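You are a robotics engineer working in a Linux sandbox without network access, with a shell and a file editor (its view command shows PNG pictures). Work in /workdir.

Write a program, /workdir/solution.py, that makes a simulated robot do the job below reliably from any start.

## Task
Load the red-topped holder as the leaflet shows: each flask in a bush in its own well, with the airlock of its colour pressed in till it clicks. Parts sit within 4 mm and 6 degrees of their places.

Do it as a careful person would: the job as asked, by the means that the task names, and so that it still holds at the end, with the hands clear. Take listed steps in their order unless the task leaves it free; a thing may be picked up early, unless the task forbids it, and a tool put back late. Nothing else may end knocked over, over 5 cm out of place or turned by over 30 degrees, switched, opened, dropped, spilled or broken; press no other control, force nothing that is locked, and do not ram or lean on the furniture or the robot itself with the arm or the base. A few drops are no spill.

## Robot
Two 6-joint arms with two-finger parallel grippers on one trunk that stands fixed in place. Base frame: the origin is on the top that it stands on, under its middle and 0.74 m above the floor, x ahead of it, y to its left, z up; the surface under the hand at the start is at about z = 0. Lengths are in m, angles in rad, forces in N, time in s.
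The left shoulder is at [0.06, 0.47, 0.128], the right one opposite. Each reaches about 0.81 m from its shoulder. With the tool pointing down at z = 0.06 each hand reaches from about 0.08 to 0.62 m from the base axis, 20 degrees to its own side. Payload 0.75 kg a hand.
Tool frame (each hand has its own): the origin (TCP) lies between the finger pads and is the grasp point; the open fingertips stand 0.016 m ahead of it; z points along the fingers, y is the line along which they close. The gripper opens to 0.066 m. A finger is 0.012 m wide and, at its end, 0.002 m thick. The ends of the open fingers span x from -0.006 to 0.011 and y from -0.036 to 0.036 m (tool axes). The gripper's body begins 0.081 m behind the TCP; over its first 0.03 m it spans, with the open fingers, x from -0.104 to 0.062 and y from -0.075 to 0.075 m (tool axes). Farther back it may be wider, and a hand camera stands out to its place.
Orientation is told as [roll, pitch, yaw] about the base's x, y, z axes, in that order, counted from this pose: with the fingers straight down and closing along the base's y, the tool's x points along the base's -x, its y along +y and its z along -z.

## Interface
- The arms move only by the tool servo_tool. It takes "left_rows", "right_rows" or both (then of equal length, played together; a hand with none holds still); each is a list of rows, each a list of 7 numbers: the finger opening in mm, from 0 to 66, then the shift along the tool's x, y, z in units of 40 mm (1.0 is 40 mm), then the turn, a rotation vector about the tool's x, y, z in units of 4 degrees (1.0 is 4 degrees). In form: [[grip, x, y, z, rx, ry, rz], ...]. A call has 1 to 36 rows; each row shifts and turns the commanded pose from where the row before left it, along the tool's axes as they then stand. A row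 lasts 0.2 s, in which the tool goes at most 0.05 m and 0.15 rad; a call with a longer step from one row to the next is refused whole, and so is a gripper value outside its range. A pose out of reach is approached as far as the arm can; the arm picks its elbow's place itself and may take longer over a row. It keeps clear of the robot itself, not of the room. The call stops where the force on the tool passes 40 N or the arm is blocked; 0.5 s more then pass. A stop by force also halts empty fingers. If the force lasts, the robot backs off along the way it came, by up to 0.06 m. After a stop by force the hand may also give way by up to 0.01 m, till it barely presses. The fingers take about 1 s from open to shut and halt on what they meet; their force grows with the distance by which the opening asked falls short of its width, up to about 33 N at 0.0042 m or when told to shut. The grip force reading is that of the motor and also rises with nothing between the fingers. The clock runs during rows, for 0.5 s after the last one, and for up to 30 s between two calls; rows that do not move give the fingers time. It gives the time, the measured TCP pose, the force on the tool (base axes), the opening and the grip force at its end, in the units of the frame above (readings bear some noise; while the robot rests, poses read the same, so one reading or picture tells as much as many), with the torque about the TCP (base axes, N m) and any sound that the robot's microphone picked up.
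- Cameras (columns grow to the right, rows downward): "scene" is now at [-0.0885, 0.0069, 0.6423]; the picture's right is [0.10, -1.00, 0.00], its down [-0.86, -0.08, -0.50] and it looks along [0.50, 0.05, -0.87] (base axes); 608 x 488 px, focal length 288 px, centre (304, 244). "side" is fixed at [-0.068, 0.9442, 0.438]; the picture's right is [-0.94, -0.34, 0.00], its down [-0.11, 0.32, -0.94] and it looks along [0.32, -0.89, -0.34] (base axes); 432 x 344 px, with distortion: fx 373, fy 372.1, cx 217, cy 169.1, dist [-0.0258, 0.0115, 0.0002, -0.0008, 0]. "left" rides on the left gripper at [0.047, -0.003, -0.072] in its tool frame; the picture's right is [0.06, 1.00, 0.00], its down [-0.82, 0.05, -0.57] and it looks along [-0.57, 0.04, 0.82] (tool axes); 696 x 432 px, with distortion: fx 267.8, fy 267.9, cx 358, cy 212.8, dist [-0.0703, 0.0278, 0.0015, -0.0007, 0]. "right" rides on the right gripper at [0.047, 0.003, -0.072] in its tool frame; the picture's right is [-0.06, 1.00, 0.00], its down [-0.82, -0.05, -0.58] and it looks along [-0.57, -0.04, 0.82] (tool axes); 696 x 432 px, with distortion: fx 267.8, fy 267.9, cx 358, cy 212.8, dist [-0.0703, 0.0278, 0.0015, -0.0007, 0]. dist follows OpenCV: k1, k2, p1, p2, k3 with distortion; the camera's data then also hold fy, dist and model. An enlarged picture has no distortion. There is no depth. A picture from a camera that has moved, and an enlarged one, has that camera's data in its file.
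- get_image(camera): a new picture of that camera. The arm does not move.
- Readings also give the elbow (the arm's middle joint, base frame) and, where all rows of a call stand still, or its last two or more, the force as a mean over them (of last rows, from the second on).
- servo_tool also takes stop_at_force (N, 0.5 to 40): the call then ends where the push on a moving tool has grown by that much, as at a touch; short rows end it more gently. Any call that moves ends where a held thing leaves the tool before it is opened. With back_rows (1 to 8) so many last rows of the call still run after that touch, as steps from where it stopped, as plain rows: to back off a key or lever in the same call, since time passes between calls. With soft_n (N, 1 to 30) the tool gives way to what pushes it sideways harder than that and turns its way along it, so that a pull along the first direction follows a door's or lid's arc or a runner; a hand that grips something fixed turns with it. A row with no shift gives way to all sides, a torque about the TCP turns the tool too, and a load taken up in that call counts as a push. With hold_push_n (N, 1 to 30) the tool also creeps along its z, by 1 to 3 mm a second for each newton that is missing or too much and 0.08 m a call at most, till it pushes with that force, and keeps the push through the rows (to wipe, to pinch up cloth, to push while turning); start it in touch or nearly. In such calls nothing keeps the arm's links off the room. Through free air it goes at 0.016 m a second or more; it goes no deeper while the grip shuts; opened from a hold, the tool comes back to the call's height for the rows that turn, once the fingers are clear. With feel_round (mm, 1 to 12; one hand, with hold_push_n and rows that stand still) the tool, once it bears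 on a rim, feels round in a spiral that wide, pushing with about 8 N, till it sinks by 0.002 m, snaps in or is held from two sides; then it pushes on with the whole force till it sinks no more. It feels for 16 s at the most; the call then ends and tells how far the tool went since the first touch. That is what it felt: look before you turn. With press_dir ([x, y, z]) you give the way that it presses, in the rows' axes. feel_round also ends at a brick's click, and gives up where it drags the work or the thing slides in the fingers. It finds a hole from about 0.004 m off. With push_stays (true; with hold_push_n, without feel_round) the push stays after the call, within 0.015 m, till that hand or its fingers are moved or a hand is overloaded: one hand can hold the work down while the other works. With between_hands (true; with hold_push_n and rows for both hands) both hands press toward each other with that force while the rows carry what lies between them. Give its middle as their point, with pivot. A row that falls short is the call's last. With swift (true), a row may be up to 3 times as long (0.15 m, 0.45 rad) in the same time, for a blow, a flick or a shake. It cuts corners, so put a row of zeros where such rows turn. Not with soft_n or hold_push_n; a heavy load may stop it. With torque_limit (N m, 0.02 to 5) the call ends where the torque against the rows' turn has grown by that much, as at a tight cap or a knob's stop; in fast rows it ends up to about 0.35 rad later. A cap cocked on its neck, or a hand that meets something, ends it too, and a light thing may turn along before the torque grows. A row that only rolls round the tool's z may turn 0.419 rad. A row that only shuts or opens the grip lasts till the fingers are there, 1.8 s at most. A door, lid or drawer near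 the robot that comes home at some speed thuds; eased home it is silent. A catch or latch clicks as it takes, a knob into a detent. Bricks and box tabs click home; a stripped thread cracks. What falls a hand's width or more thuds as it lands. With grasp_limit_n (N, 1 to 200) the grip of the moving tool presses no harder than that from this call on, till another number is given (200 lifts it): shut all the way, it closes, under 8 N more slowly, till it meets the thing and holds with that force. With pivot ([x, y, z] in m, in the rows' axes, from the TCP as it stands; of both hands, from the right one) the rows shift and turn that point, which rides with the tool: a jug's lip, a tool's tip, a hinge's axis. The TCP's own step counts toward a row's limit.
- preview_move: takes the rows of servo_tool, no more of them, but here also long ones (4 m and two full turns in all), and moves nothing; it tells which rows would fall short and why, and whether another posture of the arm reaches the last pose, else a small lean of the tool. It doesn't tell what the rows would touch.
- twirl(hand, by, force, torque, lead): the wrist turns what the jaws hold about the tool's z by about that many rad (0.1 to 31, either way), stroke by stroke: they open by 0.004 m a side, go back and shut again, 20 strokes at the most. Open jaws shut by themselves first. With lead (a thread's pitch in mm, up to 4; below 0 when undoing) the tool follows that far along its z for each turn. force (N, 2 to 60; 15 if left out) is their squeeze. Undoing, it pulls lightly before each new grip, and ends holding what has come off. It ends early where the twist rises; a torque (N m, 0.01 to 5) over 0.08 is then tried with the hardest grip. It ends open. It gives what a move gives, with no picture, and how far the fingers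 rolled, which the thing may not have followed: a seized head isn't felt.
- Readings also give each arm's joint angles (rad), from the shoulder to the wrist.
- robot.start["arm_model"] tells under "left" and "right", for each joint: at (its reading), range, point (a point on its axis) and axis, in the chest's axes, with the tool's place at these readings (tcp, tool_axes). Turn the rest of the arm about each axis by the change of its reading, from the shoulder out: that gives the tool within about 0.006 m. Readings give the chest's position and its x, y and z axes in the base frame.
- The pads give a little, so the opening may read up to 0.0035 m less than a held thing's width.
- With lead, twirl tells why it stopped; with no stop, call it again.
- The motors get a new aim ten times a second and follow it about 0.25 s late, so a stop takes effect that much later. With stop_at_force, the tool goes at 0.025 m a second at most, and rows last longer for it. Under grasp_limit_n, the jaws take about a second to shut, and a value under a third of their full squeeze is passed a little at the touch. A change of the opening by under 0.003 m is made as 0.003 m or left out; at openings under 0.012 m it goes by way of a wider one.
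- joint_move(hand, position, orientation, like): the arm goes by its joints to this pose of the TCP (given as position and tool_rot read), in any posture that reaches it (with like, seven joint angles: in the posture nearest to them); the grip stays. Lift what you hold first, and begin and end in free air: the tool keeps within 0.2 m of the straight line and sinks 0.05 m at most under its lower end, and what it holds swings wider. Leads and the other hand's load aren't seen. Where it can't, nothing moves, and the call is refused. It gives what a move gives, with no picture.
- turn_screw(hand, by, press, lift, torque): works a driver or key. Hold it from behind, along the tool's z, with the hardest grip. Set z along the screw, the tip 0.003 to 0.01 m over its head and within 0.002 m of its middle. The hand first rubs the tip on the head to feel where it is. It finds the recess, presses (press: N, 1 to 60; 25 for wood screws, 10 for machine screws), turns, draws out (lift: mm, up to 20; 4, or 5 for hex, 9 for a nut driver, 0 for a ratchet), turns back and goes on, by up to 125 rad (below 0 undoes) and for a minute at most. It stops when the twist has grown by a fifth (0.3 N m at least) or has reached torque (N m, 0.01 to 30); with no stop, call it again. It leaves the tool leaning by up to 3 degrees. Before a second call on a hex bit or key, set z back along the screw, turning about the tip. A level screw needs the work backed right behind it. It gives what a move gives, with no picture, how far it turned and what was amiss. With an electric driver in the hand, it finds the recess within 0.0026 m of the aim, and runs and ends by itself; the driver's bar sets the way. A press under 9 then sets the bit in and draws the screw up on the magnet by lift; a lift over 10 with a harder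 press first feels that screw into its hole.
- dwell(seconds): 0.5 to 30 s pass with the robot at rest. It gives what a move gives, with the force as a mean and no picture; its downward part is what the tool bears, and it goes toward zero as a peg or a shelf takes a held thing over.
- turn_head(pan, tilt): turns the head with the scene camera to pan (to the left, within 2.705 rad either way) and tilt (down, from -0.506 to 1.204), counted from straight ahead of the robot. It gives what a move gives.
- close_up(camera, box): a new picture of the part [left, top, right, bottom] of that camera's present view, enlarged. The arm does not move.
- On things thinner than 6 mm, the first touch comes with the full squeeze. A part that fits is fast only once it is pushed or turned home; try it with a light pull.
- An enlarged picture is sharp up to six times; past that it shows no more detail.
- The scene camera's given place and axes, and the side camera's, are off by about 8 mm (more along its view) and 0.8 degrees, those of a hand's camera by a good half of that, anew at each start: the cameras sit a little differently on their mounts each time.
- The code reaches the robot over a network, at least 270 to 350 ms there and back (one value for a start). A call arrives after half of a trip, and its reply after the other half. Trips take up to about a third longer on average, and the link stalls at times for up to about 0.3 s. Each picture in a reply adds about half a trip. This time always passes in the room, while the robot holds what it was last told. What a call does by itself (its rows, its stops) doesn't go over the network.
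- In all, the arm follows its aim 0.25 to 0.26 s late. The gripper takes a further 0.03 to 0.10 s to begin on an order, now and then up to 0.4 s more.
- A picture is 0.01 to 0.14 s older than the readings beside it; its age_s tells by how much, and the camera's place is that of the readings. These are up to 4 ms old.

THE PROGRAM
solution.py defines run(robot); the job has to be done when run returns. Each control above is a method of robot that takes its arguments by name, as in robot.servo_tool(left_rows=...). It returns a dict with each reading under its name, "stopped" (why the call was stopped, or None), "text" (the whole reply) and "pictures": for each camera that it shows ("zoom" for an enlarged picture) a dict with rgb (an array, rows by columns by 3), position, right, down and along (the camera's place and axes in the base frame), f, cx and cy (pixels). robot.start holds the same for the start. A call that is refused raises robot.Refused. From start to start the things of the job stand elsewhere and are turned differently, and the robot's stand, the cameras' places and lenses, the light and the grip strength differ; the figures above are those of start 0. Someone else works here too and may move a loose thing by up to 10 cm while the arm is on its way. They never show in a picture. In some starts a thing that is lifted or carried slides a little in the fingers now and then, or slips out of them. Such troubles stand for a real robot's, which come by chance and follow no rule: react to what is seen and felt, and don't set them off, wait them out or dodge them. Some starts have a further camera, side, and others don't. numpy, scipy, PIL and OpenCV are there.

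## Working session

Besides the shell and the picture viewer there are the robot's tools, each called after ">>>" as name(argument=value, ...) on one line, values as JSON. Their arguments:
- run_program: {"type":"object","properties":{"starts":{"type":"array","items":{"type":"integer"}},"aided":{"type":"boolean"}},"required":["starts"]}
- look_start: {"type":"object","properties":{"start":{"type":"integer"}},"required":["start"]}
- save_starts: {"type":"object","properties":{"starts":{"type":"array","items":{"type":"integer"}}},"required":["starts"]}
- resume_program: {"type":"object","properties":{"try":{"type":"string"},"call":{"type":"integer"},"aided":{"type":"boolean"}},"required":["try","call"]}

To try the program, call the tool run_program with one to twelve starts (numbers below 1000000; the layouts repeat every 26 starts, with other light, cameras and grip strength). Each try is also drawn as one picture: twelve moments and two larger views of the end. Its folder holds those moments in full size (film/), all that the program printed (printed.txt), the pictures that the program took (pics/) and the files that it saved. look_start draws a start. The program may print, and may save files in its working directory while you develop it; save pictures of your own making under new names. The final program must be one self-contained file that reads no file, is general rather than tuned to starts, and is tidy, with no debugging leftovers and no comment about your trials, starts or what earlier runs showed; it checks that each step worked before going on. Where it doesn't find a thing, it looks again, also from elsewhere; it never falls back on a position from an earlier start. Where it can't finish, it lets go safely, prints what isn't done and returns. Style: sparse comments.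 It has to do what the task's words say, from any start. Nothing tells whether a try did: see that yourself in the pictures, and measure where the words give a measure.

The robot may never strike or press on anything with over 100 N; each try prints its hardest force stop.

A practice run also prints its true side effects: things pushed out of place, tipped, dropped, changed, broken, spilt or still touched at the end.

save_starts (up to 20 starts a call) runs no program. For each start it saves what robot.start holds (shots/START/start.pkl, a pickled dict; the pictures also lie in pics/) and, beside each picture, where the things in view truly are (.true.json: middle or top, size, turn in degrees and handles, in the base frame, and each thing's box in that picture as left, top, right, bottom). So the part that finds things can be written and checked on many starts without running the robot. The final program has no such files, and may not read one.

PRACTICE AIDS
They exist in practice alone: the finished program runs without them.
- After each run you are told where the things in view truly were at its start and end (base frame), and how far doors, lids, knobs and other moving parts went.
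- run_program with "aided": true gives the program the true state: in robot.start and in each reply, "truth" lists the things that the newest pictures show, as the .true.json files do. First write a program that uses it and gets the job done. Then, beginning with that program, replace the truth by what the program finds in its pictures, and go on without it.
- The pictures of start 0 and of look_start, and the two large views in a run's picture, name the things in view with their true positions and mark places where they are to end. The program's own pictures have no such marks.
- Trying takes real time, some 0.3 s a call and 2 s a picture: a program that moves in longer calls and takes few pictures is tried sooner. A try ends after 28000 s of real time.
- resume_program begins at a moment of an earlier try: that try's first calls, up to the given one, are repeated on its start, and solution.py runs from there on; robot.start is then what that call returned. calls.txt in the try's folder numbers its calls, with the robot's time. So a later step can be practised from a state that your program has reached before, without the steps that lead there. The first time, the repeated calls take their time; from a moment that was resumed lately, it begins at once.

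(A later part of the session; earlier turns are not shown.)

```bash
cd /workdir; ls; wc -l src/*.py; cat build.sh; cat src/10_geometry.py src/20_shapes.py
```

```text
build.sh
dev
pics
runs
shots
solution.py
src
src_013
start0
tmp
  160 src/10_geometry.py
  292 src/20_shapes.py
  256 src/30_vision.py
  214 src/40_scene.py
  208 src/50_arm.py
  178 src/60_plan.py
  453 src/70_job.py
 1761 total
#!/bin/bash
cd /workdir; cat src/*.py dev/wrap.py > dev/sol.py
if [ "$1" = final ]; then cat src/*.py | grep -v '#D$' > solution.py; elif [ "$1" = dev ]; then cat dev/sol.py $2 > solution.py; fi
"""Loads the red-topped holder as its leaflet shows: bushes, then flasks, then airlocks."""
from collections import namedtuple
from contextlib import suppress
from copy import copy
from itertools import permutations, product

import cv2
import numpy as np
from scipy.ndimage import gaussian_filter1d, minimum_filter1d
from scipy.optimize import least_squares, linear_sum_assignment
from scipy.sparse import csr_matrix
from scipy.sparse.csgraph import dijkstra
from scipy.spatial import cKDTree
from scipy.spatial.transform import Rotation

MM = 0.001
DEG = np.pi / 180
X, Y, Z = np.eye(3)
norm, inv = np.linalg.norm, np.linalg.inv


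class Retry(Exception):
    """A step did not work out; the scene has to be looked at again."""


class GiveUp(Exception):
    """The job cannot be finished."""


# ---------------------------------------------------------------- geometry

def shift(p):
    p = np.asarray(p, float)
    T = np.tile(np.eye(4), p.shape[:-1] + (1, 1))
    T[..., :3, 3] = p
    return T


def turn(axis, angle):
    angle = np.asarray(angle, float)
    i, j = (('xyz'.index(axis) + k) % 3 for k in (1, 2))
    T = np.tile(np.eye(4), angle.shape + (1, 1))
    T[..., i, i] = T[..., j, j] = np.cos(angle)
    T[..., j, i], T[..., i, j] = np.sin(angle), -np.sin(angle)
    return T


def rigid(v):
    """The pose for a shift v[:3] and a rotation vector v[3:]."""
    T = shift(v[..., :3])
    T[..., :3, :3] = Rotation.from_rotvec(v[..., 3:]).as_matrix()
    return T


def unrigid(T):
    return np.concatenate([T[..., :3, 3], Rotation.from_matrix(T[..., :3, :3]).as_rotvec()], -1)


def apply(T, points):
    if np.ndim(points) == 1:
        return T[..., :3, :3] @ points + T[..., :3, 3]
    return points @ np.swapaxes(T[..., :3, :3], -1, -2) + T[..., None, :3, 3]


def unit(v):
    return v / (norm(v, axis=-1, keepdims=True) + 1e-12)


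def lean(T):
    return np.arccos(np.clip(T[..., 2, 2], -1, 1))


def aligned(T, axis, foot):
    """T turned the shortest way till its z lies along the axis, and set at the foot."""
    cross = np.cross(T[:3, 2], axis)
    out = rigid(np.r_[0, 0, 0, unit(cross) * np.arctan2(norm(cross), T[:3, 2] @ axis)]) @ T
    out[:3, 3] = foot
    return out


def grid(*axes):
    return np.stack(np.meshgrid(*axes, indexing='ij'), -1).reshape(-1, len(axes))


# ---------------------------------------------------------------- the robot's build

SHOULDER = {'left': np.array([0.06, 0.47, 0.128]), 'right': np.array([0.06, -0.47, 0.128])}
UPPER_ARM, FOREARM, HAND = np.array([0.05955, 0, 0.3]), 0.3, 0.1997
JOINT_LOW = np.array([-2.6, -1.6, 0.62, -1.5, 0.3, -2.9])
JOINT_HIGH = np.array([2.6, 1.12, 2.85, 1.5, 2.1, 2.9])
RESERVE_LOW, RESERVE_HIGH = np.array([0.1, 0.1, 0.26, 0.3, 0.1, 0.1]), 0.07
DOWN = turn('y', np.pi)
PAD = np.array([3, 0, 5]) * MM
WIDE_OPEN = 66
STIFFNESS = np.array([43, 265, 227, 78, 37, 10.4])


def arm_frames(side, q):
    """Elbow, wrist and tool frames at the joint angles q."""
    q = np.moveaxis(q, -1, 0)
    elbow = shift(SHOULDER[side]) @ turn('z', q[0]) @ turn('y', q[1]) @ shift(UPPER_ARM) @ turn('y', q[2])
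    wrist = elbow @ shift(FOREARM * Z) @ turn('z', q[3]) @ turn('y', q[4])
    return elbow, wrist, wrist @ turn('z', q[5]) @ shift(HAND * Z)


def arm_angles(side, T):
    """Joint angles for a tool pose; out of reach, the elbow comes out straight."""
    w = apply(T, -HAND * Z) - SHOULDER[side]
    upper, crank = norm(UPPER_ARM), np.arctan2(UPPER_ARM[0], UPPER_ARM[2])
    bend = np.arccos(np.clip(((w * w).sum(-1) - upper ** 2 - FOREARM ** 2) / (2 * upper * FOREARM), -1, 1))
    waist = np.arctan2(w[..., 1], w[..., 0])
    pitch = np.arctan2(norm(w[..., :2], axis=-1), w[..., 2]) - np.arctan2(
        FOREARM * np.sin(bend), upper + FOREARM * np.cos(bend))
    M = turn('y', -pitch - bend) @ turn('z', -waist) @ T
    return np.stack([waist, pitch - crank, bend + crank, np.arctan2(M[..., 1, 2], M[..., 0, 2]), lean(M),
                     np.arctan2(M[..., 2, 1], -M[..., 2, 0])], -1)


def torques(side, q, force):
    """Joint torques of the arm's own weight, and of a downward force at the pads."""
    elbow, wrist, tool = arm_frames(side, q)
    s, e, w = SHOULDER[side], elbow[:3, 3], wrist[:3, 3]
    axes = np.array([Z, elbow[:3, 1], elbow[:3, 1], elbow[:3, 2], wrist[:3, 1], tool[:3, 2]])

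    def moment(point, newtons, last_joint):
        return (np.cross(point - [s, s, e, w, w, w], -newtons * Z) * axes).sum(1) * (np.arange(6) <= last_joint)

    links = [(s + 0.7 * (e - s), 7.7, 1), (e + 0.62 * (w - e), 7.2, 2), (apply(tool, -0.02 * X - 0.1 * Z), 7.0, 5)]
    return sum(moment(*link) for link in links), moment(apply(tool, PAD), force, 5)


def reachable(q, reserve=0.0):
    """Whether the joints stay in their working range, widened by that share of the reserve."""
    return ((q > JOINT_LOW - reserve * RESERVE_LOW) & (q < JOINT_HIGH + reserve * RESERVE_HIGH)).all(-1)


def wedge(front, back, step):
    """Surface points of a block between two sections (z, x0, x1, y0, y1), given in mm."""
    front, back = np.array(front, float), np.array(back, float)
    count = lambda a, b: int(abs(a - b) / step) + 2
    points = []
    for z, x0, x1, y0, y1 in np.linspace(front, back, count(front[0], back[0])):
        layer = grid(np.linspace(x0, x1, count(x0, x1)), np.linspace(y0, y1, count(y0, y1)), [z])
        points.append(layer[np.isin(layer[:, 0], (x0, x1)) | np.isin(layer[:, 1], (y0, y1)) | (z == front[0])])
    return np.vstack(points) * MM


FINGER = [wedge((16, -3, 9, 0, 2), (-2, -5, 12, 0, 9), 7),
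          wedge((-2, -5, 12, 0, 9), (-46, -13, 20, 0, 28), 13),
          wedge((-46, -13, 26, 0, 30), (-81, -20, 28, 0, 30), 20)]
PALM = [wedge((-81, -30, 30, -75, 75), (-115, -30, 30, -75, 75), 21),
        wedge((-66, 38, 68, -14, 14), (-98, 30, 68, -14, 14), 17),
        wedge((-88, -106, -58, -23, 23), (-135, -106, -30, -23, 23), 26),
        wedge((-115, -35, 30, -30, 30), (-215, -35, 35, -35, 35), 40)]
UPPER_ARM_SKIN = wedge((200, -16, 16, -25, 25), (316, -16, 16, -36, 36), 60)
FOREARM_SKIN = wedge((0, -30, 30, -32, 32), (320, -30, 30, -32, 32), 50)


def gripper_pieces(opening):
    return [(piece + opening * MM / 2 * Y) * [1, sign, 1] for piece in FINGER for sign in (1, -1)] + PALM


# ---------------------------------------------------------------- the things' shapes

BRIGHT, DARK, BLACK, PAINT, ANY = range(5)
HUES = {'red': 2, 'yellow': 44, 'green': 135, 'blue': 220}

# Edge samples: where, along what, toward which side the cue holds, and the cue.
Contour = namedtuple('Contour', 'point tangent inward cue')

# Turned parts, in mm from the foot. Solids and opaque pieces are (from, to, radius).
# Entry and seat are the foot's heights over the table where it goes in and where it rests.
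Kind = namedtuple('Kind', 'name edges solids opaque hollow mark hold width weight entry seat', defaults=[None] * 8)
BUSH = Kind('bush',
            edges=[('drum', 38.2, 50, 29.5, BRIGHT), ('drum', 0, 44, 27.2, BRIGHT),
                   ('ring', 50.2, 50.2, 25.6, DARK), ('ring', 1.2, 1.2, 24, DARK)],
            solids=[(0, 38, 27.2), (38, 50, 30)], opaque=[(2, 49, 26), (39, 49, 28.8)], hollow=True,
            mark=(50, 27.6), hold=48, width=58, weight=0.3, entry=45, seat=8)
FLASK = Kind('flask',
             edges=[('band', 64, 82, 23.1, PAINT), ('band', 109.2, 119.2, 14.1, PAINT),
                    ('ring', 128, 128, 13.7, DARK), ('ring', 128, 128, 11.2, BRIGHT)],
             solids=[(0, 92, 23), (92, 102, 20), (102, 128, 14.2)], opaque=[(3, 81, 22)], hollow=False,
             mark=(73, 23.1), hold=120, width=28, weight=2.6, entry=58, seat=6)
AIRLOCK = Kind('airlock',
               edges=[('cap', 61.5, 78.6, 15.4, PAINT), ('sides', 30, 59, 13.25, ANY), ('ring', 29.4, 29.4, 11.6, ANY),
                      ('band', 15.5, 26.6, 15, ANY), ('drum', 4, 17, 10.7, ANY)],
               solids=[(0, 14, 10), (14, 61, 15), (61, 79, 16)], opaque=[(62.2, 78.1, 14.8), (16, 26.1, 14.4)],
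               hollow=False, mark=(70, 0), hold=70.5, width=31, weight=0.2, entry=134, seat=120)

# Outlines that suit the hand's camera: a bush in the fingers' shade, and a flask from above.
HELD_BUSH = [('ring', 50, 50, 28.8, ANY), ('ring', 50, 50, 25.9, ANY),
             ('band', 2.4, 46, 27.4, ANY), ('ring', -0.3, -0.3, 24.3, ANY)]
FLASK_NECK = FLASK.edges[1:]


def samples(point, tangent, inward, cue):
    return Contour(point, np.broadcast_to(tangent, point.shape), np.broadcast_to(inward, point.shape),
                   np.full(len(point), cue))


def joined(contours):
    return Contour(*(np.concatenate(column) for column in zip(*contours)))


def chosen(contour, keep):
    return Contour(*(column[keep] for column in contour))


def line(a, b, inward, cue, step):
    count = max(int(norm(b - a) / step), 2)
    return samples(a + np.outer((np.arange(count) + 0.5) / count, b - a), unit(b - a), inward, cue)


def circle(count):
    angle = np.arange(count) * 2 * np.pi / count
    c, s = np.cos(angle), np.sin(angle)
    return np.stack([c, s, 0 * c], 1), np.stack([-s, c, 0 * c], 1)


def rectangle(middle, half, cue, step, trim):
    return [line(middle + out * half[k] - along * (half[1 - k] - trim),
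                 middle + out * half[k] + along * (half[1 - k] - trim), -out, cue, step)
            for k, out, along in ((0, X, Y), (0, -X, Y), (1, Y, X), (1, -Y, X))]


def box_distance(points, middle, half):
    d = np.abs(points - middle) - half
    return norm(np.maximum(d, 0), axis=-1) + np.minimum(d.max(-1), 0)


def drum_distance(radial, height, low, high, radius):
    a, b = radial - radius, np.maximum(low - height, height - high)
    return np.hypot(np.maximum(a, 0), np.maximum(b, 0)) + np.minimum(np.maximum(a, b), 0)


class Body:
    """A rigid thing at the pose T, with edges that a camera can find."""
    colour, lowest = None, 0.0

    def __init__(self, T):
        self.T = T

    @property
    def foot(self):
        return self.T[:3, 3]

    def at(self, T):
        twin = copy(self)
        twin.T = T
        return twin

    def mark(self, eye):
        """A point amid its most telling patch, as seen from the eye."""
        return apply(self.T, self.patch)

    def contour(self, eye):
        c, R = self.edges(apply(inv(self.T), eye)), self.T[:3, :3]
        return Contour(apply(self.T, c.point), c.tangent @ R.T, c.inward @ R.T, c.cue)


class Part(Body):
    def __init__(self, kind, colour, T=None, forms=None):
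        super().__init__(T)
        self.kind, self.colour, self.forms = kind, colour, forms or kind.edges
        self.height = kind.solids[-1][1] * MM

    def __str__(self):
        return f'{self.colour} {self.kind.name}' if self.colour else self.kind.name

    @property
    def axis(self):
        return self.T[:3, 2]

    @property
    def top(self):
        return self.foot + self.axis * self.height

    @property
    def middle(self):
        return self.foot + self.axis * self.height / 2

    @property
    def handle(self):
        return self.foot + self.axis * self.kind.hold * MM

    @property
    def lowest(self):
        up, out = self.axis[2], norm(self.axis[:2])
        return self.foot[2] + MM * min(h * up - r * out for *ends, r in self.kind.solids for h in ends)

    def mark(self, eye):
        height, radius = self.kind.mark
        toward = unit(np.cross(self.axis, np.cross(eye - self.foot, self.axis)))
        return self.foot + (self.axis * height + toward * radius) * MM

    def edges(self, eye):
        away = max(norm(eye[:2]), 1e-6)
        toward = np.r_[eye[:2] / away, 0]
        out = []
        for form, low, high, radius, cue in self.forms:
            radial, tangent = circle(int(radius * 1.4) + 20)
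            low, high, radius = low * MM, high * MM, radius * MM
            if form == 'ring':
                out.append(samples(radial * radius + low * Z, tangent, -radial, cue))
                continue
            near = radial @ eye > radius
            for height, inward in () if form == 'sides' else ((low, Z), (high, -Z)):
                rim = radial * radius + height * Z
                if (form == 'drum' or form == 'cap' and height == high) and (height - eye[2]) * inward[2] > 0:
                    out.append(samples(rim[~near], tangent[~near], -radial[~near], cue))
                else:
                    out.append(samples(rim[near], tangent[near], inward, cue))
            if away > 1.2 * radius:
                c = radius / away
                for s in np.sqrt(1 - c * c) * np.array([1, -1]):
                    side = c * toward + s * np.array([-toward[1], toward[0], 0])
                    out.append(line(side * radius + low * Z, side * radius + high * Z, -side, cue, 3 * MM))
        contour = joined(out)
        return chosen(contour, ~self.covers(contour.point, eye, self.kind.opaque))

    def covers(self, points, eye, pieces):
        """Which points these pieces hide from the eye, all in the part's own frame."""
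        ray = unit(eye - points)
        a = (ray[:, :2] ** 2).sum(1) + 1e-12
        b = (ray[:, :2] * points[:, :2]).sum(1)
        hidden = np.zeros(len(points), bool)
        for low, high, radius in np.array(pieces) * MM:
            square = b * b - a * ((points[:, :2] ** 2).sum(1) - radius ** 2)
            t = (-b + np.outer([-1, 1], np.sqrt(np.maximum(square, 0)))) / a
            h = points[:, 2] + np.maximum(t, 0) * ray[:, 2]
            if self.kind.hollow:
                hidden |= (square > 0) & ((t > 0) & (h > low) & (h < high)).any(0)
            else:
                hidden |= (square > 0) & (t[1] > 0) & (h.max(0) > low) & (h.min(0) < high)
        return hidden

    def may_hide(self, points, eye):
        return norm(np.cross(self.middle - eye, unit(points[::4] - eye)), axis=1).min() < self.height / 2 + 25 * MM

    def hides(self, points, eye):
        own = inv(self.T)
        return self.covers(apply(own, points), apply(own, eye), self.kind.solids)

    def distance(self, points):
        d = points - self.foot
        height = d @ self.axis
        radial = np.sqrt(np.maximum((d * d).sum(-1) - height ** 2, 0))
        return np.min([drum_distance(radial, height, *piece) for piece in np.array(self.kind.solids) * MM], 0)

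    def skin(self):
        radial = circle(12)[0]
        return np.vstack([radial * r + h * Z for low, high, r in self.kind.solids
                          for h in np.linspace(low, high, (high - low) // 25 + 2)]) * MM


class Block(Body):
    """A screwed-down block with round holes: the holder or one of the white racks. Sizes in mm."""

    def __init__(self, colour, half, height, rows, columns, bore):
        super().__init__(np.eye(4))
        self.colour, self.half, self.height, self.bore = colour, np.array(half) * MM, height * MM, bore * MM
        self.bores = grid(rows, columns, [0]) * MM
        self.patch = self.height * Z

    def well(self, k):
        return apply(self.T, self.bores[k])

    def edges(self, eye):
        radial, tangent = circle(int(self.bore / MM) + 4)
        cue = PAINT if self.colour else BRIGHT
        contour = joined(rectangle(self.patch, self.half, cue, 7 * MM, 10 * MM) + [
            samples(bore + self.patch + radial * self.bore, tangent, radial, cue) for bore in self.bores])
        if self.colour:
            contour.point[((eye - contour.point) * contour.inward).sum(1) < 0, 2] -= 2 * MM
        return contour

    def distance(self, points):
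        return box_distance(apply(inv(self.T), points), 0, np.r_[self.half, self.height])

    def corners(self):
        return apply(self.T, grid([-1, 1], [-1, 1], [0, 1]) * np.r_[self.half, self.height])

    def level(self, points, margin=0.0):
        """The height of its top, of a hole's floor or of the table beside it."""
        flat = apply(inv(self.T), points)[..., :2]
        in_hole = norm(flat[..., None, :] - self.bores[:, :2], axis=-1).min(-1) < self.bore - margin
        return (np.abs(flat) < self.half).all(-1) * np.where(in_hole, 6 * MM, self.height)

    def may_hide(self, points, eye):
        return points[:, 2].min() < self.height - 4 * MM and norm(points[0] - self.foot) < 0.35

    def hides(self, points, eye):
        share = (self.height - points[:, 2:]) / (eye[2] - points[:, 2:])
        return (share[:, 0] > 0) & (self.level(points + share * (eye - points)) == self.height)


HOLDER = Block('red', (100.3, 135.3), 44.8, (-34.6, 50.4), (85, 0, -85), 28)
RACKS = [Block(None, (77, 77), 32, (-39.8, 39.8), (-39.8, 39.8), 24.3),
         Block(None, (52.7, 52.7), 18.5, (-31, 31), (-31, 31), 11)]
WELL_NAMES = ['A1', 'B1', 'C1', 'A2', 'B2', 'C2']


class Leaflet(Body):
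    """The leaning board. Places on its sheet are given in mm up and to the left."""
    colour = 'red'
    sheet = shift(5 * MM * Z) @ turn('y', -59.4 * DEG)
    plan = np.array([45, -100.7, 0]) * MM
    discs = plan + grid([-11.8, 17.3], [29.1, 0, -29.1], [0]) * MM
    icons = np.array([(259, -90.5, 0), (259, -191.5, 0), (171, 111.5, 0), (171, 10.5, 0)]) * MM
    patch = apply(sheet, plan + np.array([3, 14.5, 0]) * MM)

    def edges(self, eye):
        half = np.array([150, 210]) * MM
        rules = [line(np.array([up, -201, 0]) * MM, np.array([up, 201, 0]) * MM, X, ANY, 16 * MM)
                 for up in (94.5, 182.3, 269.3)]
        c = joined(rectangle(self.plan, np.array([34.2, 46.3]) * MM, PAINT, 3 * MM, 3 * MM) + rules
                   + rectangle(half[0] * X, half, BRIGHT, 14 * MM, 5 * MM))
        R = self.sheet[:3, :3]
        return Contour(apply(self.sheet, c.point), c.tangent @ R.T, c.inward @ R.T, c.cue)

    def distance(self, points):
        return box_distance(apply(inv(self.T @ self.sheet), points), [0.145, 0, -0.15], [0.157, 0.212, 0.15])

    def corners(self):
        return apply(self.T @ self.sheet, grid([0, 0.3], [-0.21, 0.21], [0]))


class Silhouette(Body):
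    """A black piece of the robot, outlined by straight edges. The first corner is a point inside it."""

    def __init__(self, corners, step):
        super().__init__(np.eye(4))
        self.patch = corners[1:].mean(0)
        self.lines = joined(line(a, b, unit(corners[0] - (a + b) / 2), BLACK, step)
                            for a, b in zip(corners[1:], corners[2:]))

    def edges(self, eye):
        return self.lines


FOOT_PLATES = [Silhouette((np.array([(0, 0, 5), (102, 36, 9), (102, -42, 9), (101.6, -42, 1.2), (42, -101.6, 1.2),
                                     (-42, -101.6, 1.2), (-86, -57.6, 1.2)]) + [60, 470, 0]) * [1, sign, 1] * MM, 4 * MM)
               for sign in (1, -1)]
FINGERTIPS = [Silhouette(np.array([(3, 39, -6), (13.5, 46, -10.5), (10.7, 39, 5), (8.6, 33, 15.7), (-2.4, 33, 16.3),
                                   (-7.5, 33, -18)]) * [1, sign, 1] * MM, MM) for sign in (1, -1)]
POST = Part(Kind('post', [], [(0, 14, 58), (14, 70, 48), (70, 620, 32)]), None, turn('y', -0.1))
# The arms keep out of the whole space over their foot plates.
PEDESTALS = [Part(Kind('pedestal', [], [(0, 88, 116), (88, 155, 55)]), None, shift(shoulder * [1, 1, 0]))
             for shoulder in SHOULDER.values()]
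PLATE_HEIGHT, PLATE_RADIUS = 16 * MM, 103 * MM
# The bench, to which the holder is screwed, stands in a corner: the walls' distances ahead and to the right of it.
WALL_AHEAD, WALL_RIGHT = 0.46, 0.895
```

```bash
cd /workdir; cat src/30_vision.py
```

```text
# ---------------------------------------------------------------- vision

def paint(rgb, colour):
    """How fully each pixel shows that paint, from 0 to about 0.8."""
    if colour is None:
        return np.zeros(rgb.shape[:-1], np.float32)
    r, g, b = np.moveaxis(rgb, -1, 0)
    off = np.abs((np.degrees(np.arctan2(1.732 * (g - b), 2 * r - g - b)) - HUES[colour] + 180) % 360 - 180)
    top = np.maximum(np.maximum(r, g), b)
    spread = 12 if colour in ('red', 'yellow') else 22
    return (top - np.minimum(np.minimum(r, g), b)) / (top + 10) * np.clip(2 - off / spread, 0, 1)


def camera_pose(picture):
    u, _, v = np.linalg.svd(np.stack([picture['right'], picture['down'], picture['along']], 1))
    T = shift(picture['position'])
    T[:3, :3] = u @ v
    return T


class View(Body):
    """A colour-balanced picture with its camera."""

    def __init__(self, picture, T):
        super().__init__(T)
        rgb = picture['rgb'].astype(np.float32)
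        some = rgb[::4, ::4].reshape(-1, 3)
        grey = some[(some.min(1) > 0.65 * some.max(1)) & (some.min(1) > 40)]
        if len(grey) > 100:
            rgb /= np.median(grey / grey.mean(1, keepdims=True), 0)
        self.rgb = rgb
        self.f = np.array([picture['f'], picture.get('fy', picture['f'])])
        self.centre = np.array([picture['cx'], picture['cy']]) - 0.5
        self.dist = np.array(picture.get('dist', np.zeros(5)), float)
        self.open = np.ones(rgb.shape[:2], bool)
        self.things, self.paints, self.fields = [], {}, {}

    def project(self, points):
        local = (points - self.foot) @ self.T[:3, :3]
        x, y = np.moveaxis(np.clip(local[..., :2] / np.maximum(local[..., 2:], MM), -2.5, 2.5), -1, 0)
        k1, k2, p1, p2, k3 = self.dist
        r = x * x + y * y
        g = 1 + r * (k1 + r * (k2 + r * k3))
        return np.stack([x * g + 2 * p1 * x * y + p2 * (r + 2 * x * x),
                         y * g + 2 * p2 * x * y + p1 * (r + 2 * y * y)], -1) * self.f + self.centre

    def ray(self, pixel):
        flat = cv2.undistortPoints(((pixel - self.centre) / self.f).reshape(1, 1, 2), np.eye(3), self.dist)
        return unit(self.T[:3, :3] @ np.r_[flat.ravel(), 1])

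    def at_height(self, pixel, z):
        ray = self.ray(pixel)
        return self.foot + ray * (z - self.foot[2]) / min(ray[2], -0.05)

    def scale(self, point):
        """Pixels to a millimetre at that point."""
        return self.f[0] * MM / max((point - self.foot) @ self.T[:3, 2], 0.03)

    def colours(self, pixels):
        pixels = pixels.astype(np.float32)
        return cv2.remap(self.rgb, pixels[..., 0], pixels[..., 1], cv2.INTER_LINEAR, borderMode=cv2.BORDER_REPLICATE)

    def shows(self, points, own=None):
        pixels = np.rint(self.project(points)).astype(int)
        inner = np.clip(pixels, 4, np.array(self.open.shape[::-1]) - 5)
        seen = (inner == pixels).all(1) & self.open[inner[:, 1], inner[:, 0]]
        for thing in self.things if seen.any() else ():
            if thing is not own and thing.may_hide(points, self.foot):
                seen &= ~thing.hides(points, self.foot)
        return seen

    def painted(self, colour):
        if colour not in self.paints:
            self.paints[colour] = paint(self.rgb, colour)
        return self.paints[colour]

    def field(self, colour, blur):
        """The direction in which brightness, or a paint, grows at each pixel, fading where it is flat."""
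        if (colour, blur) not in self.fields:
            image = self.painted(colour) if colour else np.log(self.rgb.mean(2) + 25)
            dy, dx = np.gradient(cv2.GaussianBlur(image, (0, 0), blur) * blur)
            self.fields[colour, blur] = (np.stack([dx, dy]) / np.sqrt(dx * dx + dy * dy + 0.022 ** 2)).reshape(2, -1)
        return self.fields[colour, blur]

    def region(self, pieces, margin=0):
        """The pixels that these convex sets of points cover."""
        mask = np.zeros(self.open.shape, np.uint8)
        for piece in pieces:
            piece = piece[(piece - self.foot) @ self.T[:3, 2] > 10 * MM]
            if len(piece) > 2:
                hull = cv2.convexHull(self.project(piece).astype(np.int32))
                cv2.fillConvexPoly(mask, hull, 1)
                cv2.polylines(mask, [hull], True, 1, 2 * margin + 1)
        return mask > 0

    def outline(self, body):
        """The body's visible edge samples, their pixels and outward normals, and the share that is visible."""
        contour = body.contour(self.foot)
        seen = self.shows(contour.point, body)
        contour = chosen(contour, seen)
        pixel, ahead, inside = self.project(
            contour.point + 0.2 * MM * np.stack([0 * contour.point, contour.tangent, contour.inward]))
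        normal = unit((ahead - pixel)[:, ::-1] * [1, -1])
        normal *= np.where(((inside - pixel) * normal).sum(1) > 0, -1, 1)[:, None]
        return contour, pixel, normal, seen.mean()


Edges = namedtuple('Edges', 'point pixel normal offset weight cue masked share')


def find_edges(view, body, reach):
    """For each edge sample, the best fitting edge in the picture within so many pixels along its normal."""
    contour, pixel, normal, share = view.outline(body)
    if not len(pixel):
        none = np.zeros(0)
        return Edges(contour.point, pixel, normal, none, none, none, none > 0, 0.0)
    steps = np.arange(-int(2 * reach) - 6, int(2 * reach) + 7) / 2
    across = pixel[:, None] + steps[:, None] * normal[:, None]
    along = (normal[:, ::-1] * [1, -1])[:, None]
    rgb = sum(view.colours(across + k * along) for k in (-1.2, 0, 1.2)) / 3
    slope = gaussian_filter1d(rgb, 1.5, axis=1, order=1) * 2
    size, rise = norm(slope, axis=2) / 1.732, slope.mean(2)
    painted = paint(rgb, body.colour)
    inner, outer = np.roll(painted, 4, 1), np.roll(painted, -4, 1)
    cue, light = contour.cue[:, None], rgb.mean(2)
    gate = np.select([cue == BRIGHT, cue == DARK, cue == BLACK, cue == PAINT],
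                     [rise < 0, rise > 0, rise > 0.6 * np.abs(rise.max(1, keepdims=True)),
                      np.clip((inner - outer) / 0.1 - 0.5, 0, 1) * (inner > 0.22)], 1)
    strength = gate * size / (light + 25)
    peak = (size >= np.roll(size, 1, 1)) & (size > np.roll(size, -1, 1)) & (np.abs(steps) <= reach + 0.5)
    merit = peak * strength / (strength + 0.05) * np.exp(-0.7 * (steps / reach) ** 2)
    rows, best = np.arange(len(pixel)), np.clip(merit.argmax(1), 1, len(steps) - 2)
    a, b, c = (size[rows, best + k] for k in (-1, 0, 1))
    offset = steps[best] + np.clip(0.25 * (a - c) / np.minimum(a - 2 * b + c, -1e-6), -0.25, 0.25)
    weight = np.clip((peak * strength)[rows, best] / 0.015 - 0.6, 0, 1)
    middle = len(steps) // 2
    masked = (contour.cue == PAINT) & (np.minimum(inner, outer)[:, middle] > 0.4)
    return Edges(contour.point, pixel, normal, offset, weight, contour.cue, masked, share)


def agreement(view, body):
    """The share of the body's visible outline that the picture bears out."""
    tolerance = np.clip(0.8 * view.scale(body.mark(view.foot)), 1.1, 2.0)
    edges = find_edges(view, body, 1.5 * tolerance)
    say = np.where(edges.cue == ANY, 0.4, 1.0) * np.where(edges.masked, 0.3, 1.0)
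    return (say * edges.weight * (np.abs(edges.offset) < tolerance)).sum() / max(say.sum(), 20)


def refine(pairs, free, reaches=(5, 3, 2, 2)):
    """Moves the free bodies and views till the outlines lie on the pictures' edges.

    pairs lists (view, body); free maps a body or view to (frame, six spreads of its pose in that frame).
    Gives the information matrix that the pictures supply.
    """
    nodes = list(free)
    first = [node.T for node in nodes]
    stiffness = np.diag(np.concatenate([1 / np.maximum(free[node][1], 1e-6) ** 2 for node in nodes]))
    state = np.zeros(6 * len(nodes))
    for reach in reaches:
        rows, offsets, weights = [], [], []
        for view, body in pairs:
            edges = find_edges(view, body, reach)
            moved = view.project(edges.point[:, None] + 0.1 * MM * np.eye(3)) - edges.pixel[:, None]
            pull = (moved * edges.normal[:, None]).sum(2) / (0.1 * MM)
            row = np.zeros((len(pull), len(nodes), 6))
            for node, sign in ((body, 1), (view, -1)):
                if node in free:
                    frame = free[node][0]
                    local = pull @ frame[:3, :3]
                    row[:, nodes.index(node)] = sign * np.c_[local, np.cross(apply(inv(frame), edges.point), local)]
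            rows.append(row.reshape(len(pull), len(state)))
            offsets.append(edges.offset)
            weights.append(edges.weight)
        J, offset, weight = np.vstack(rows), np.concatenate(offsets), np.concatenate(weights)
        step = np.zeros(len(state))
        for width in reach * np.array([0.7, 0.5, 0.35, 0.3, 0.3]):
            trust = weight / (1 + ((offset - J @ step) / width) ** 2)
            information = J.T @ (trust[:, None] * J)
            step = np.linalg.solve(information + stiffness, J.T @ (trust * offset) - stiffness @ state)
        state += step
        for node, T, change in zip(nodes, first, state.reshape(-1, 6)):
            node.T = free[node][0] @ rigid(change) @ inv(free[node][0]) @ T
    return information


def best_of(trials):
    return max(trials, key=lambda trial: trial[0])


def spreads(flat, up, tilt, spin=0.0):
    return np.array([flat * MM, flat * MM, up * MM, tilt * DEG, tilt * DEG, spin * DEG])


def slide(view, body, seeds, blur):
    """Slides the body's outline so that its mark visits the seed pixels; gives the best score and its seed."""
    contour, pixel, normal, _ = view.outline(body)
    stride = [1, view.open.shape[1]]
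    offset = np.rint(pixel - view.project(body.mark(view.foot))).astype(int) @ stride
    normal = (normal * np.where(np.isin(contour.cue, (DARK, BLACK)), 1, -1)[:, None]).astype(np.float32)
    say = np.where(contour.cue == ANY, 0.5, 1).astype(np.float32)
    score = np.zeros(len(seeds))
    for colour, some in ((None, contour.cue != PAINT), (body.colour, contour.cue == PAINT)):
        dx, dy = view.field(colour, blur).take((seeds @ stride)[:, None] + offset[some], axis=1, mode='clip')
        match = dx * normal[some, 0] + dy * normal[some, 1]
        score += (match * ((match > 0) | (contour.cue[some] == ANY))) ** 2 @ say[some]
    return score.max() / max(say.sum(), 40), seeds[score.argmax()]


def around(pixel, span):
    return np.rint(pixel).astype(int) + grid(*[np.arange(-(span // 2), span // 2 + 1, dtype=int) * 2] * 2)


def register(view, bodies, span, spread):
    """Corrects the view's pose on bodies whose places are known and that show within span pixels of them."""
    first, marks = view.T, np.array([body.mark(view.foot) for body in bodies])

    def misfit(x, pixels):
        view.T = first @ rigid(x * spread)
        return np.r_[(view.project(marks) - pixels).ravel(), x]

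    for reach, blur in ((span, 3.0), (span // 4, 1.6)):
        pixels = [slide(view, body, around(pixel, reach), blur)[1] for body, pixel in zip(bodies, view.project(marks))]
        misfit(least_squares(misfit, np.zeros(6), args=(pixels,)).x, pixels)
    return refine([(view, body) for body in bodies], {view: (view.T, spread)}, (9, 6, 4, 3, 2))


def nudge(view, body, span):
    """Moves the body across the line of sight, by up to span pixels, to where its outline fits best."""
    mark = body.mark(view.foot)
    pixel = slide(view, body, around(view.project(mark), span), 3.0)[1]
    body.T = shift(view.foot + view.ray(pixel) * norm(mark - view.foot) - mark) @ body.T


def set_down(view, body, pixel, level):
    """The body moved, without turning, till it rests on that level with its mark at the pixel."""
    body = body.at(shift((level - body.lowest) * Z) @ body.T)
    for _ in range(3):
        mark = body.mark(view.foot)
        body.T = shift(view.at_height(pixel, mark[2]) - mark) @ body.T
    return body


def hunt(view, shapes, mask, blur, count):
    """The likeliest places of these shapes on the table, with their marks within the mask."""
    seeds = np.argwhere((mask & view.open)[::2, ::2])[:, ::-1] * 2
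    tiles = seeds // 64 @ [1, 1000]
    found = []
    for tile in np.unique(tiles):
        group = seeds[tiles == tile]
        if len(group) > 3:
            fits = [(*slide(view, set_down(view, shape, group.mean(0), 0), group, blur), shape) for shape in shapes]
            found += sorted(fits, key=lambda fit: -fit[0])[:6]
    found.sort(key=lambda fit: -fit[0])
    return [set_down(view, shape, seed, 0) for score, seed, shape in found[:count] if score > 0.15]
```

```bash
cd /workdir; cat src/40_scene.py
```

```text
# ---------------------------------------------------------------- what stands where

UPRIGHT = [np.eye(4)]
TOPPLED = [turn('z', heading * DEG) @ turn('y', tilt * DEG)
           for tilt, step in ((25, 45), (60, 20), (90, 15), (118, 20), (180, 360)) for heading in range(0, 360, step)]


class Scene:
    """The things on the table. A part whose pose is None has not been found."""

    def __init__(self):
        self.holder, self.leaflet, self.racks = None, None, []
        self.parts = [Part(kind, colour) for kind in (FLASK, AIRLOCK) for colour in HUES]
        self.parts += [Part(BUSH, None) for _ in HUES]
        self.discs, self.icons, self.refuted = [], [], []

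    @property
    def blocks(self):
        return [self.holder] + self.racks

    @property
    def known(self):
        return [part for part in self.parts if part.T is not None]

    @property
    def missing(self):
        return [part for part in self.parts if part.T is None]

    @property
    def obstacles(self):
        return self.blocks + [self.leaflet, POST] + PEDESTALS + self.known

    def level(self, part):
        """The height of the fixed surface under a part."""
        point = part.middle if abs(part.axis[2]) < 0.25 else part.foot if part.axis[2] > 0 else part.top
        level = max(block.level(point, part.kind.solids[0][2] * MM - 5 * MM) for block in self.blocks)
        if level == 6 * MM and part.kind is BUSH:
            return BUSH.seat * MM
        return max(level, PLATE_HEIGHT * any(norm((point - p.foot)[:2]) < PLATE_RADIUS for p in PEDESTALS))

    def clearance(self, points, without=()):
        """For each set of points, the distance to the nearest thing, up to 8 cm."""
        x, y, z = np.moveaxis(points - self.holder.foot, -1, 0)
        gap = np.minimum(np.min([z, WALL_AHEAD - x, WALL_RIGHT + y], (0, 2)), 0.08)
        centre = points.mean(1)
        size = norm(points[0] - centre[0], axis=1).max()
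        for thing in self.obstacles:
            if thing not in without:
                near = thing.distance(centre) - size < gap
                if near.any():
                    gap[near] = np.minimum(gap[near], thing.distance(points[near]).min(1))
        return gap

    # Fixed things

    def find_fixture(self, view, shape, mask, yaws):
        found = hunt(view, [shape.at(turn('z', yaw * DEG)) for yaw in yaws], mask, 3.0, 4)
        for body in found:
            refine([(view, body)], {body: (body.T, spreads(20, 5, 0.5, 5))}, (9, 6, 4, 3, 2))
        best = max(found, key=lambda body: agreement(view, body), default=None)
        trace('fixture', best and agreement(view, best), best and unrigid(best.T) / MM)  #D
        return best if best and agreement(view, best) > 0.4 else None

    def find_fixtures(self, view):
        """Finds holder, leaflet and racks, and corrects the scene camera on the holder and the arms' foot plates."""
        doubt = spreads(8, 14, 0.8, 0.8)
        register(view, FOOT_PLATES, 60, doubt)
        red = cv2.erode(np.uint8(view.painted('red') > 0.3), np.ones((3, 3))) > 0
        holder = self.find_fixture(view, HOLDER, red, range(-24, 25, 4))
        if holder is None:
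            return False
        holder.T = aligned(holder.T, Z, holder.foot * [1, 1, 0])
        refine([(view, body) for body in FOOT_PLATES + [holder]],
               {view: (view.T, doubt), holder: (holder.T, spreads(20, 0, 0, 5))}, (9, 6, 4, 3, 2, 2))
        self.holder = holder
        free = ~view.region([holder.corners()], 4)
        self.leaflet = self.find_fixture(view, Leaflet(np.eye(4)), red & free, range(-30, 31, 2))
        if self.leaflet is None:
            return False
        free &= self.white(view) & ~view.region([self.leaflet.corners()], 4)
        free = cv2.erode(np.uint8(free), np.ones((13, 13))) > 0
        self.racks = [rack for rack in (self.find_fixture(view, shape, free, range(-42, 46, 6)) for shape in RACKS) if rack]
        for rack in self.racks:
            rack.T = set_down(view, rack.at(aligned(rack.T, Z, rack.foot * [1, 1, 0])),
                              view.project(rack.mark(view.foot)), 0).T
        return True

    @staticmethod
    def table(view):
        return view.region([grid(np.linspace(-0.06, 0.72, 12), np.linspace(-0.72, 0.9, 20), [0])])

    def white(self, view):
        table, light = self.table(view) & view.open, view.rgb.min(2)
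        return table & (light > 1.15 * np.median(light[table])) if table.any() else table

    # The leaflet

    def read_leaflet(self, view):
        """Notes the colours that this view shows on the plan's wells and on the steps' icons."""
        leaflet = self.leaflet.at(self.leaflet.T)
        refine([(view, leaflet)], {leaflet: (leaflet.T, spreads(6, 4, 0.5, 0.5))}, (8, 5, 3, 2))
        if agreement(view, leaflet) < 0.4:
            return
        dots = grid([-2, 0, 2], [-1.2, 0, 1.2], [0]) * MM
        for notes, places in ((self.discs, leaflet.discs), (self.icons, leaflet.icons)):
            points = apply(leaflet.T @ leaflet.sheet, places[:, None] + dots)
            rgb = np.median(view.colours(view.project(points)), axis=1)
            seen = [view.shows(p).all() and view.scale(p[0]) > 0.55 for p in points]
            notes.append(np.where(seen, [paint(rgb, colour) for colour in HUES], np.nan))

    def instructions(self):
        """Each colour's well, in the order of the steps; None while the leaflet is not read for sure."""
        places = []
        for notes in (self.discs, self.icons):
            if not notes:
                return None
            votes = np.ma.masked_invalid(notes).mean(0).filled(0.15) - 0.15
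            ranked = sorted(permutations(range(votes.shape[1]), len(HUES)), key=lambda p: -votes[range(4), p].sum())
            trace('votes', ranked[0], votes[range(4), ranked[0]] * 100, votes[range(4), ranked[1]] * 100)  #D
            if (votes[range(4), ranked[0]] - votes[range(4), ranked[1]]).sum() < 0.1:
                return None
            places.append(ranked[0])
        return {colour: well for _, colour, well in sorted(zip(places[1], HUES, places[0]))}

    # Loose parts

    @staticmethod
    def polish(view, part):
        """Fits a part to the view and rates the fit."""
        tilt = lean(part.T) / DEG
        if tilt < 10 or tilt > 170:
            freedom = spreads(8, 0, 2 * (part.kind is FLASK))
        else:
            freedom = spreads(8, 0, 0.3 if abs(tilt - 90) < 5 else 10, 10)
        refine([(view, part)], {part: (shift(part.middle), freedom)})
        part.quality = agreement(view, part)
        return part

    def grounded(self, view, part):
        """The part moved along the line of sight onto each surface where it could rest."""
        pixel = view.project(part.mark(view.foot))
        for level in (0, 7 * MM, 16 * MM, *(block.height for block in self.blocks)):
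            under = self.level(set_down(view, part, pixel, level))
            if abs(under - level) < 2 * MM:
                yield set_down(view, part, pixel, under)

    def candidates(self, view, part, poses):
        mask = self.white(view) if part.kind is BUSH else view.painted(part.colour) > 0.3
        mask = cv2.dilate(np.uint8(mask), np.ones((13, 13) if part.kind is FLASK else (3, 3))) > 0
        if poses is TOPPLED:
            mask &= ~view.region([self.leaflet.corners()] + [self.holder.corners()[1::2]] * (part.colour == 'red'), 4)
        for rough in hunt(view, [part.at(T) for T in poses], mask, 1.6, 20 if poses is TOPPLED else 4 if part.colour else 12):
            if poses is TOPPLED:
                self.polish(view, rough)
            for found in self.grounded(view, rough):
                self.polish(view, found)
                if self.plausible(found):
                    yield found

    def plausible(self, part):
        """It is on the bench, not inside a block or printed on the leaflet, and if it leans, something props it up."""
        skin = apply(part.T, part.skin())
        propped = any(thing.distance(skin).min() < 10 * MM for thing in self.obstacles if thing not in PEDESTALS)
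        sunk = any(np.minimum(-block.distance(skin), block.level(skin, -4 * MM) - skin[:, 2]).max() > 7 * MM
                   for block in self.blocks)
        return ((propped or not 0.25 < abs(part.axis[2]) < 0.965) and not sunk
                and self.leaflet.distance(part.middle) > 8 * MM and -0.08 < part.foot[0] < self.holder.foot[0] + WALL_AHEAD)

    def credit(self, view, part):
        """How far a find is to be believed."""
        shown = min(view.outline(part)[3] / 0.6, 1 if view.shows(part.mark(view.foot)[None])[0] else 0.7)
        refuted = sum(str(other) == str(part) and norm(other.middle - part.middle) < 20 * MM for other in self.refuted)
        return agreement(view, part) * shown - 0.05 * (lean(part.T) > 15 * DEG) - 0.07 * refuted

    def refute(self, part):
        self.refuted.append(part.at(part.T))
        part.T = None

    def search(self, view):
        """Looks for the missing parts: clear upright ones first, then those that are half hidden or toppled."""
        pool = []
        for poses, needed in ((UPRIGHT, 0.72), (UPRIGHT, 0.72), (TOPPLED, 0.5)):
            view.things = self.blocks + self.known
            for part in {str(part): part for part in self.missing}.values():
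                pool += self.candidates(view, part, poses)
            while True:
                view.things = self.blocks + self.known
                wanted = {str(part): part for part in self.missing}
                pool = [found for found in pool if str(found) in wanted and not self.clashes(found)]
                rated = [self.credit(view, found) for found in pool]
                if max(rated, default=0) < needed:
                    break
                best = pool.pop(int(np.argmax(rated)))
                wanted[str(best)].T = best.T
                trace('found', best, max(rated), best.foot / MM, lean(best.T) / DEG, truly(best))  #D

    def clashes(self, part):
        return any(other.distance(part.middle) < 6 * MM and {other.kind.name, part.kind.name} != {'bush', 'flask'}
                   for other in self.known)

    def update(self, view):
        """Checks the known parts against a view and searches it for the others."""
        for part in self.known:
            view.things = self.blocks + [other for other in self.known if other is not part]
            covered = any(norm((other.foot - part.foot)[:2]) < 15 * MM and other.top[2] > part.top[2]
                          for other in view.things[len(self.blocks):])
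            if covered or view.outline(part)[3] < 0.35:
                continue
            found = self.polish(view, part.at(part.T))
            if found.quality < 0.45 or norm(found.middle - part.middle) > 2 * MM: trace('track', part, found.quality, (found.middle - part.middle) / MM, truly(found))  #D
            part.T = found.T if found.quality > 0.42 else None
        self.search(view)
```

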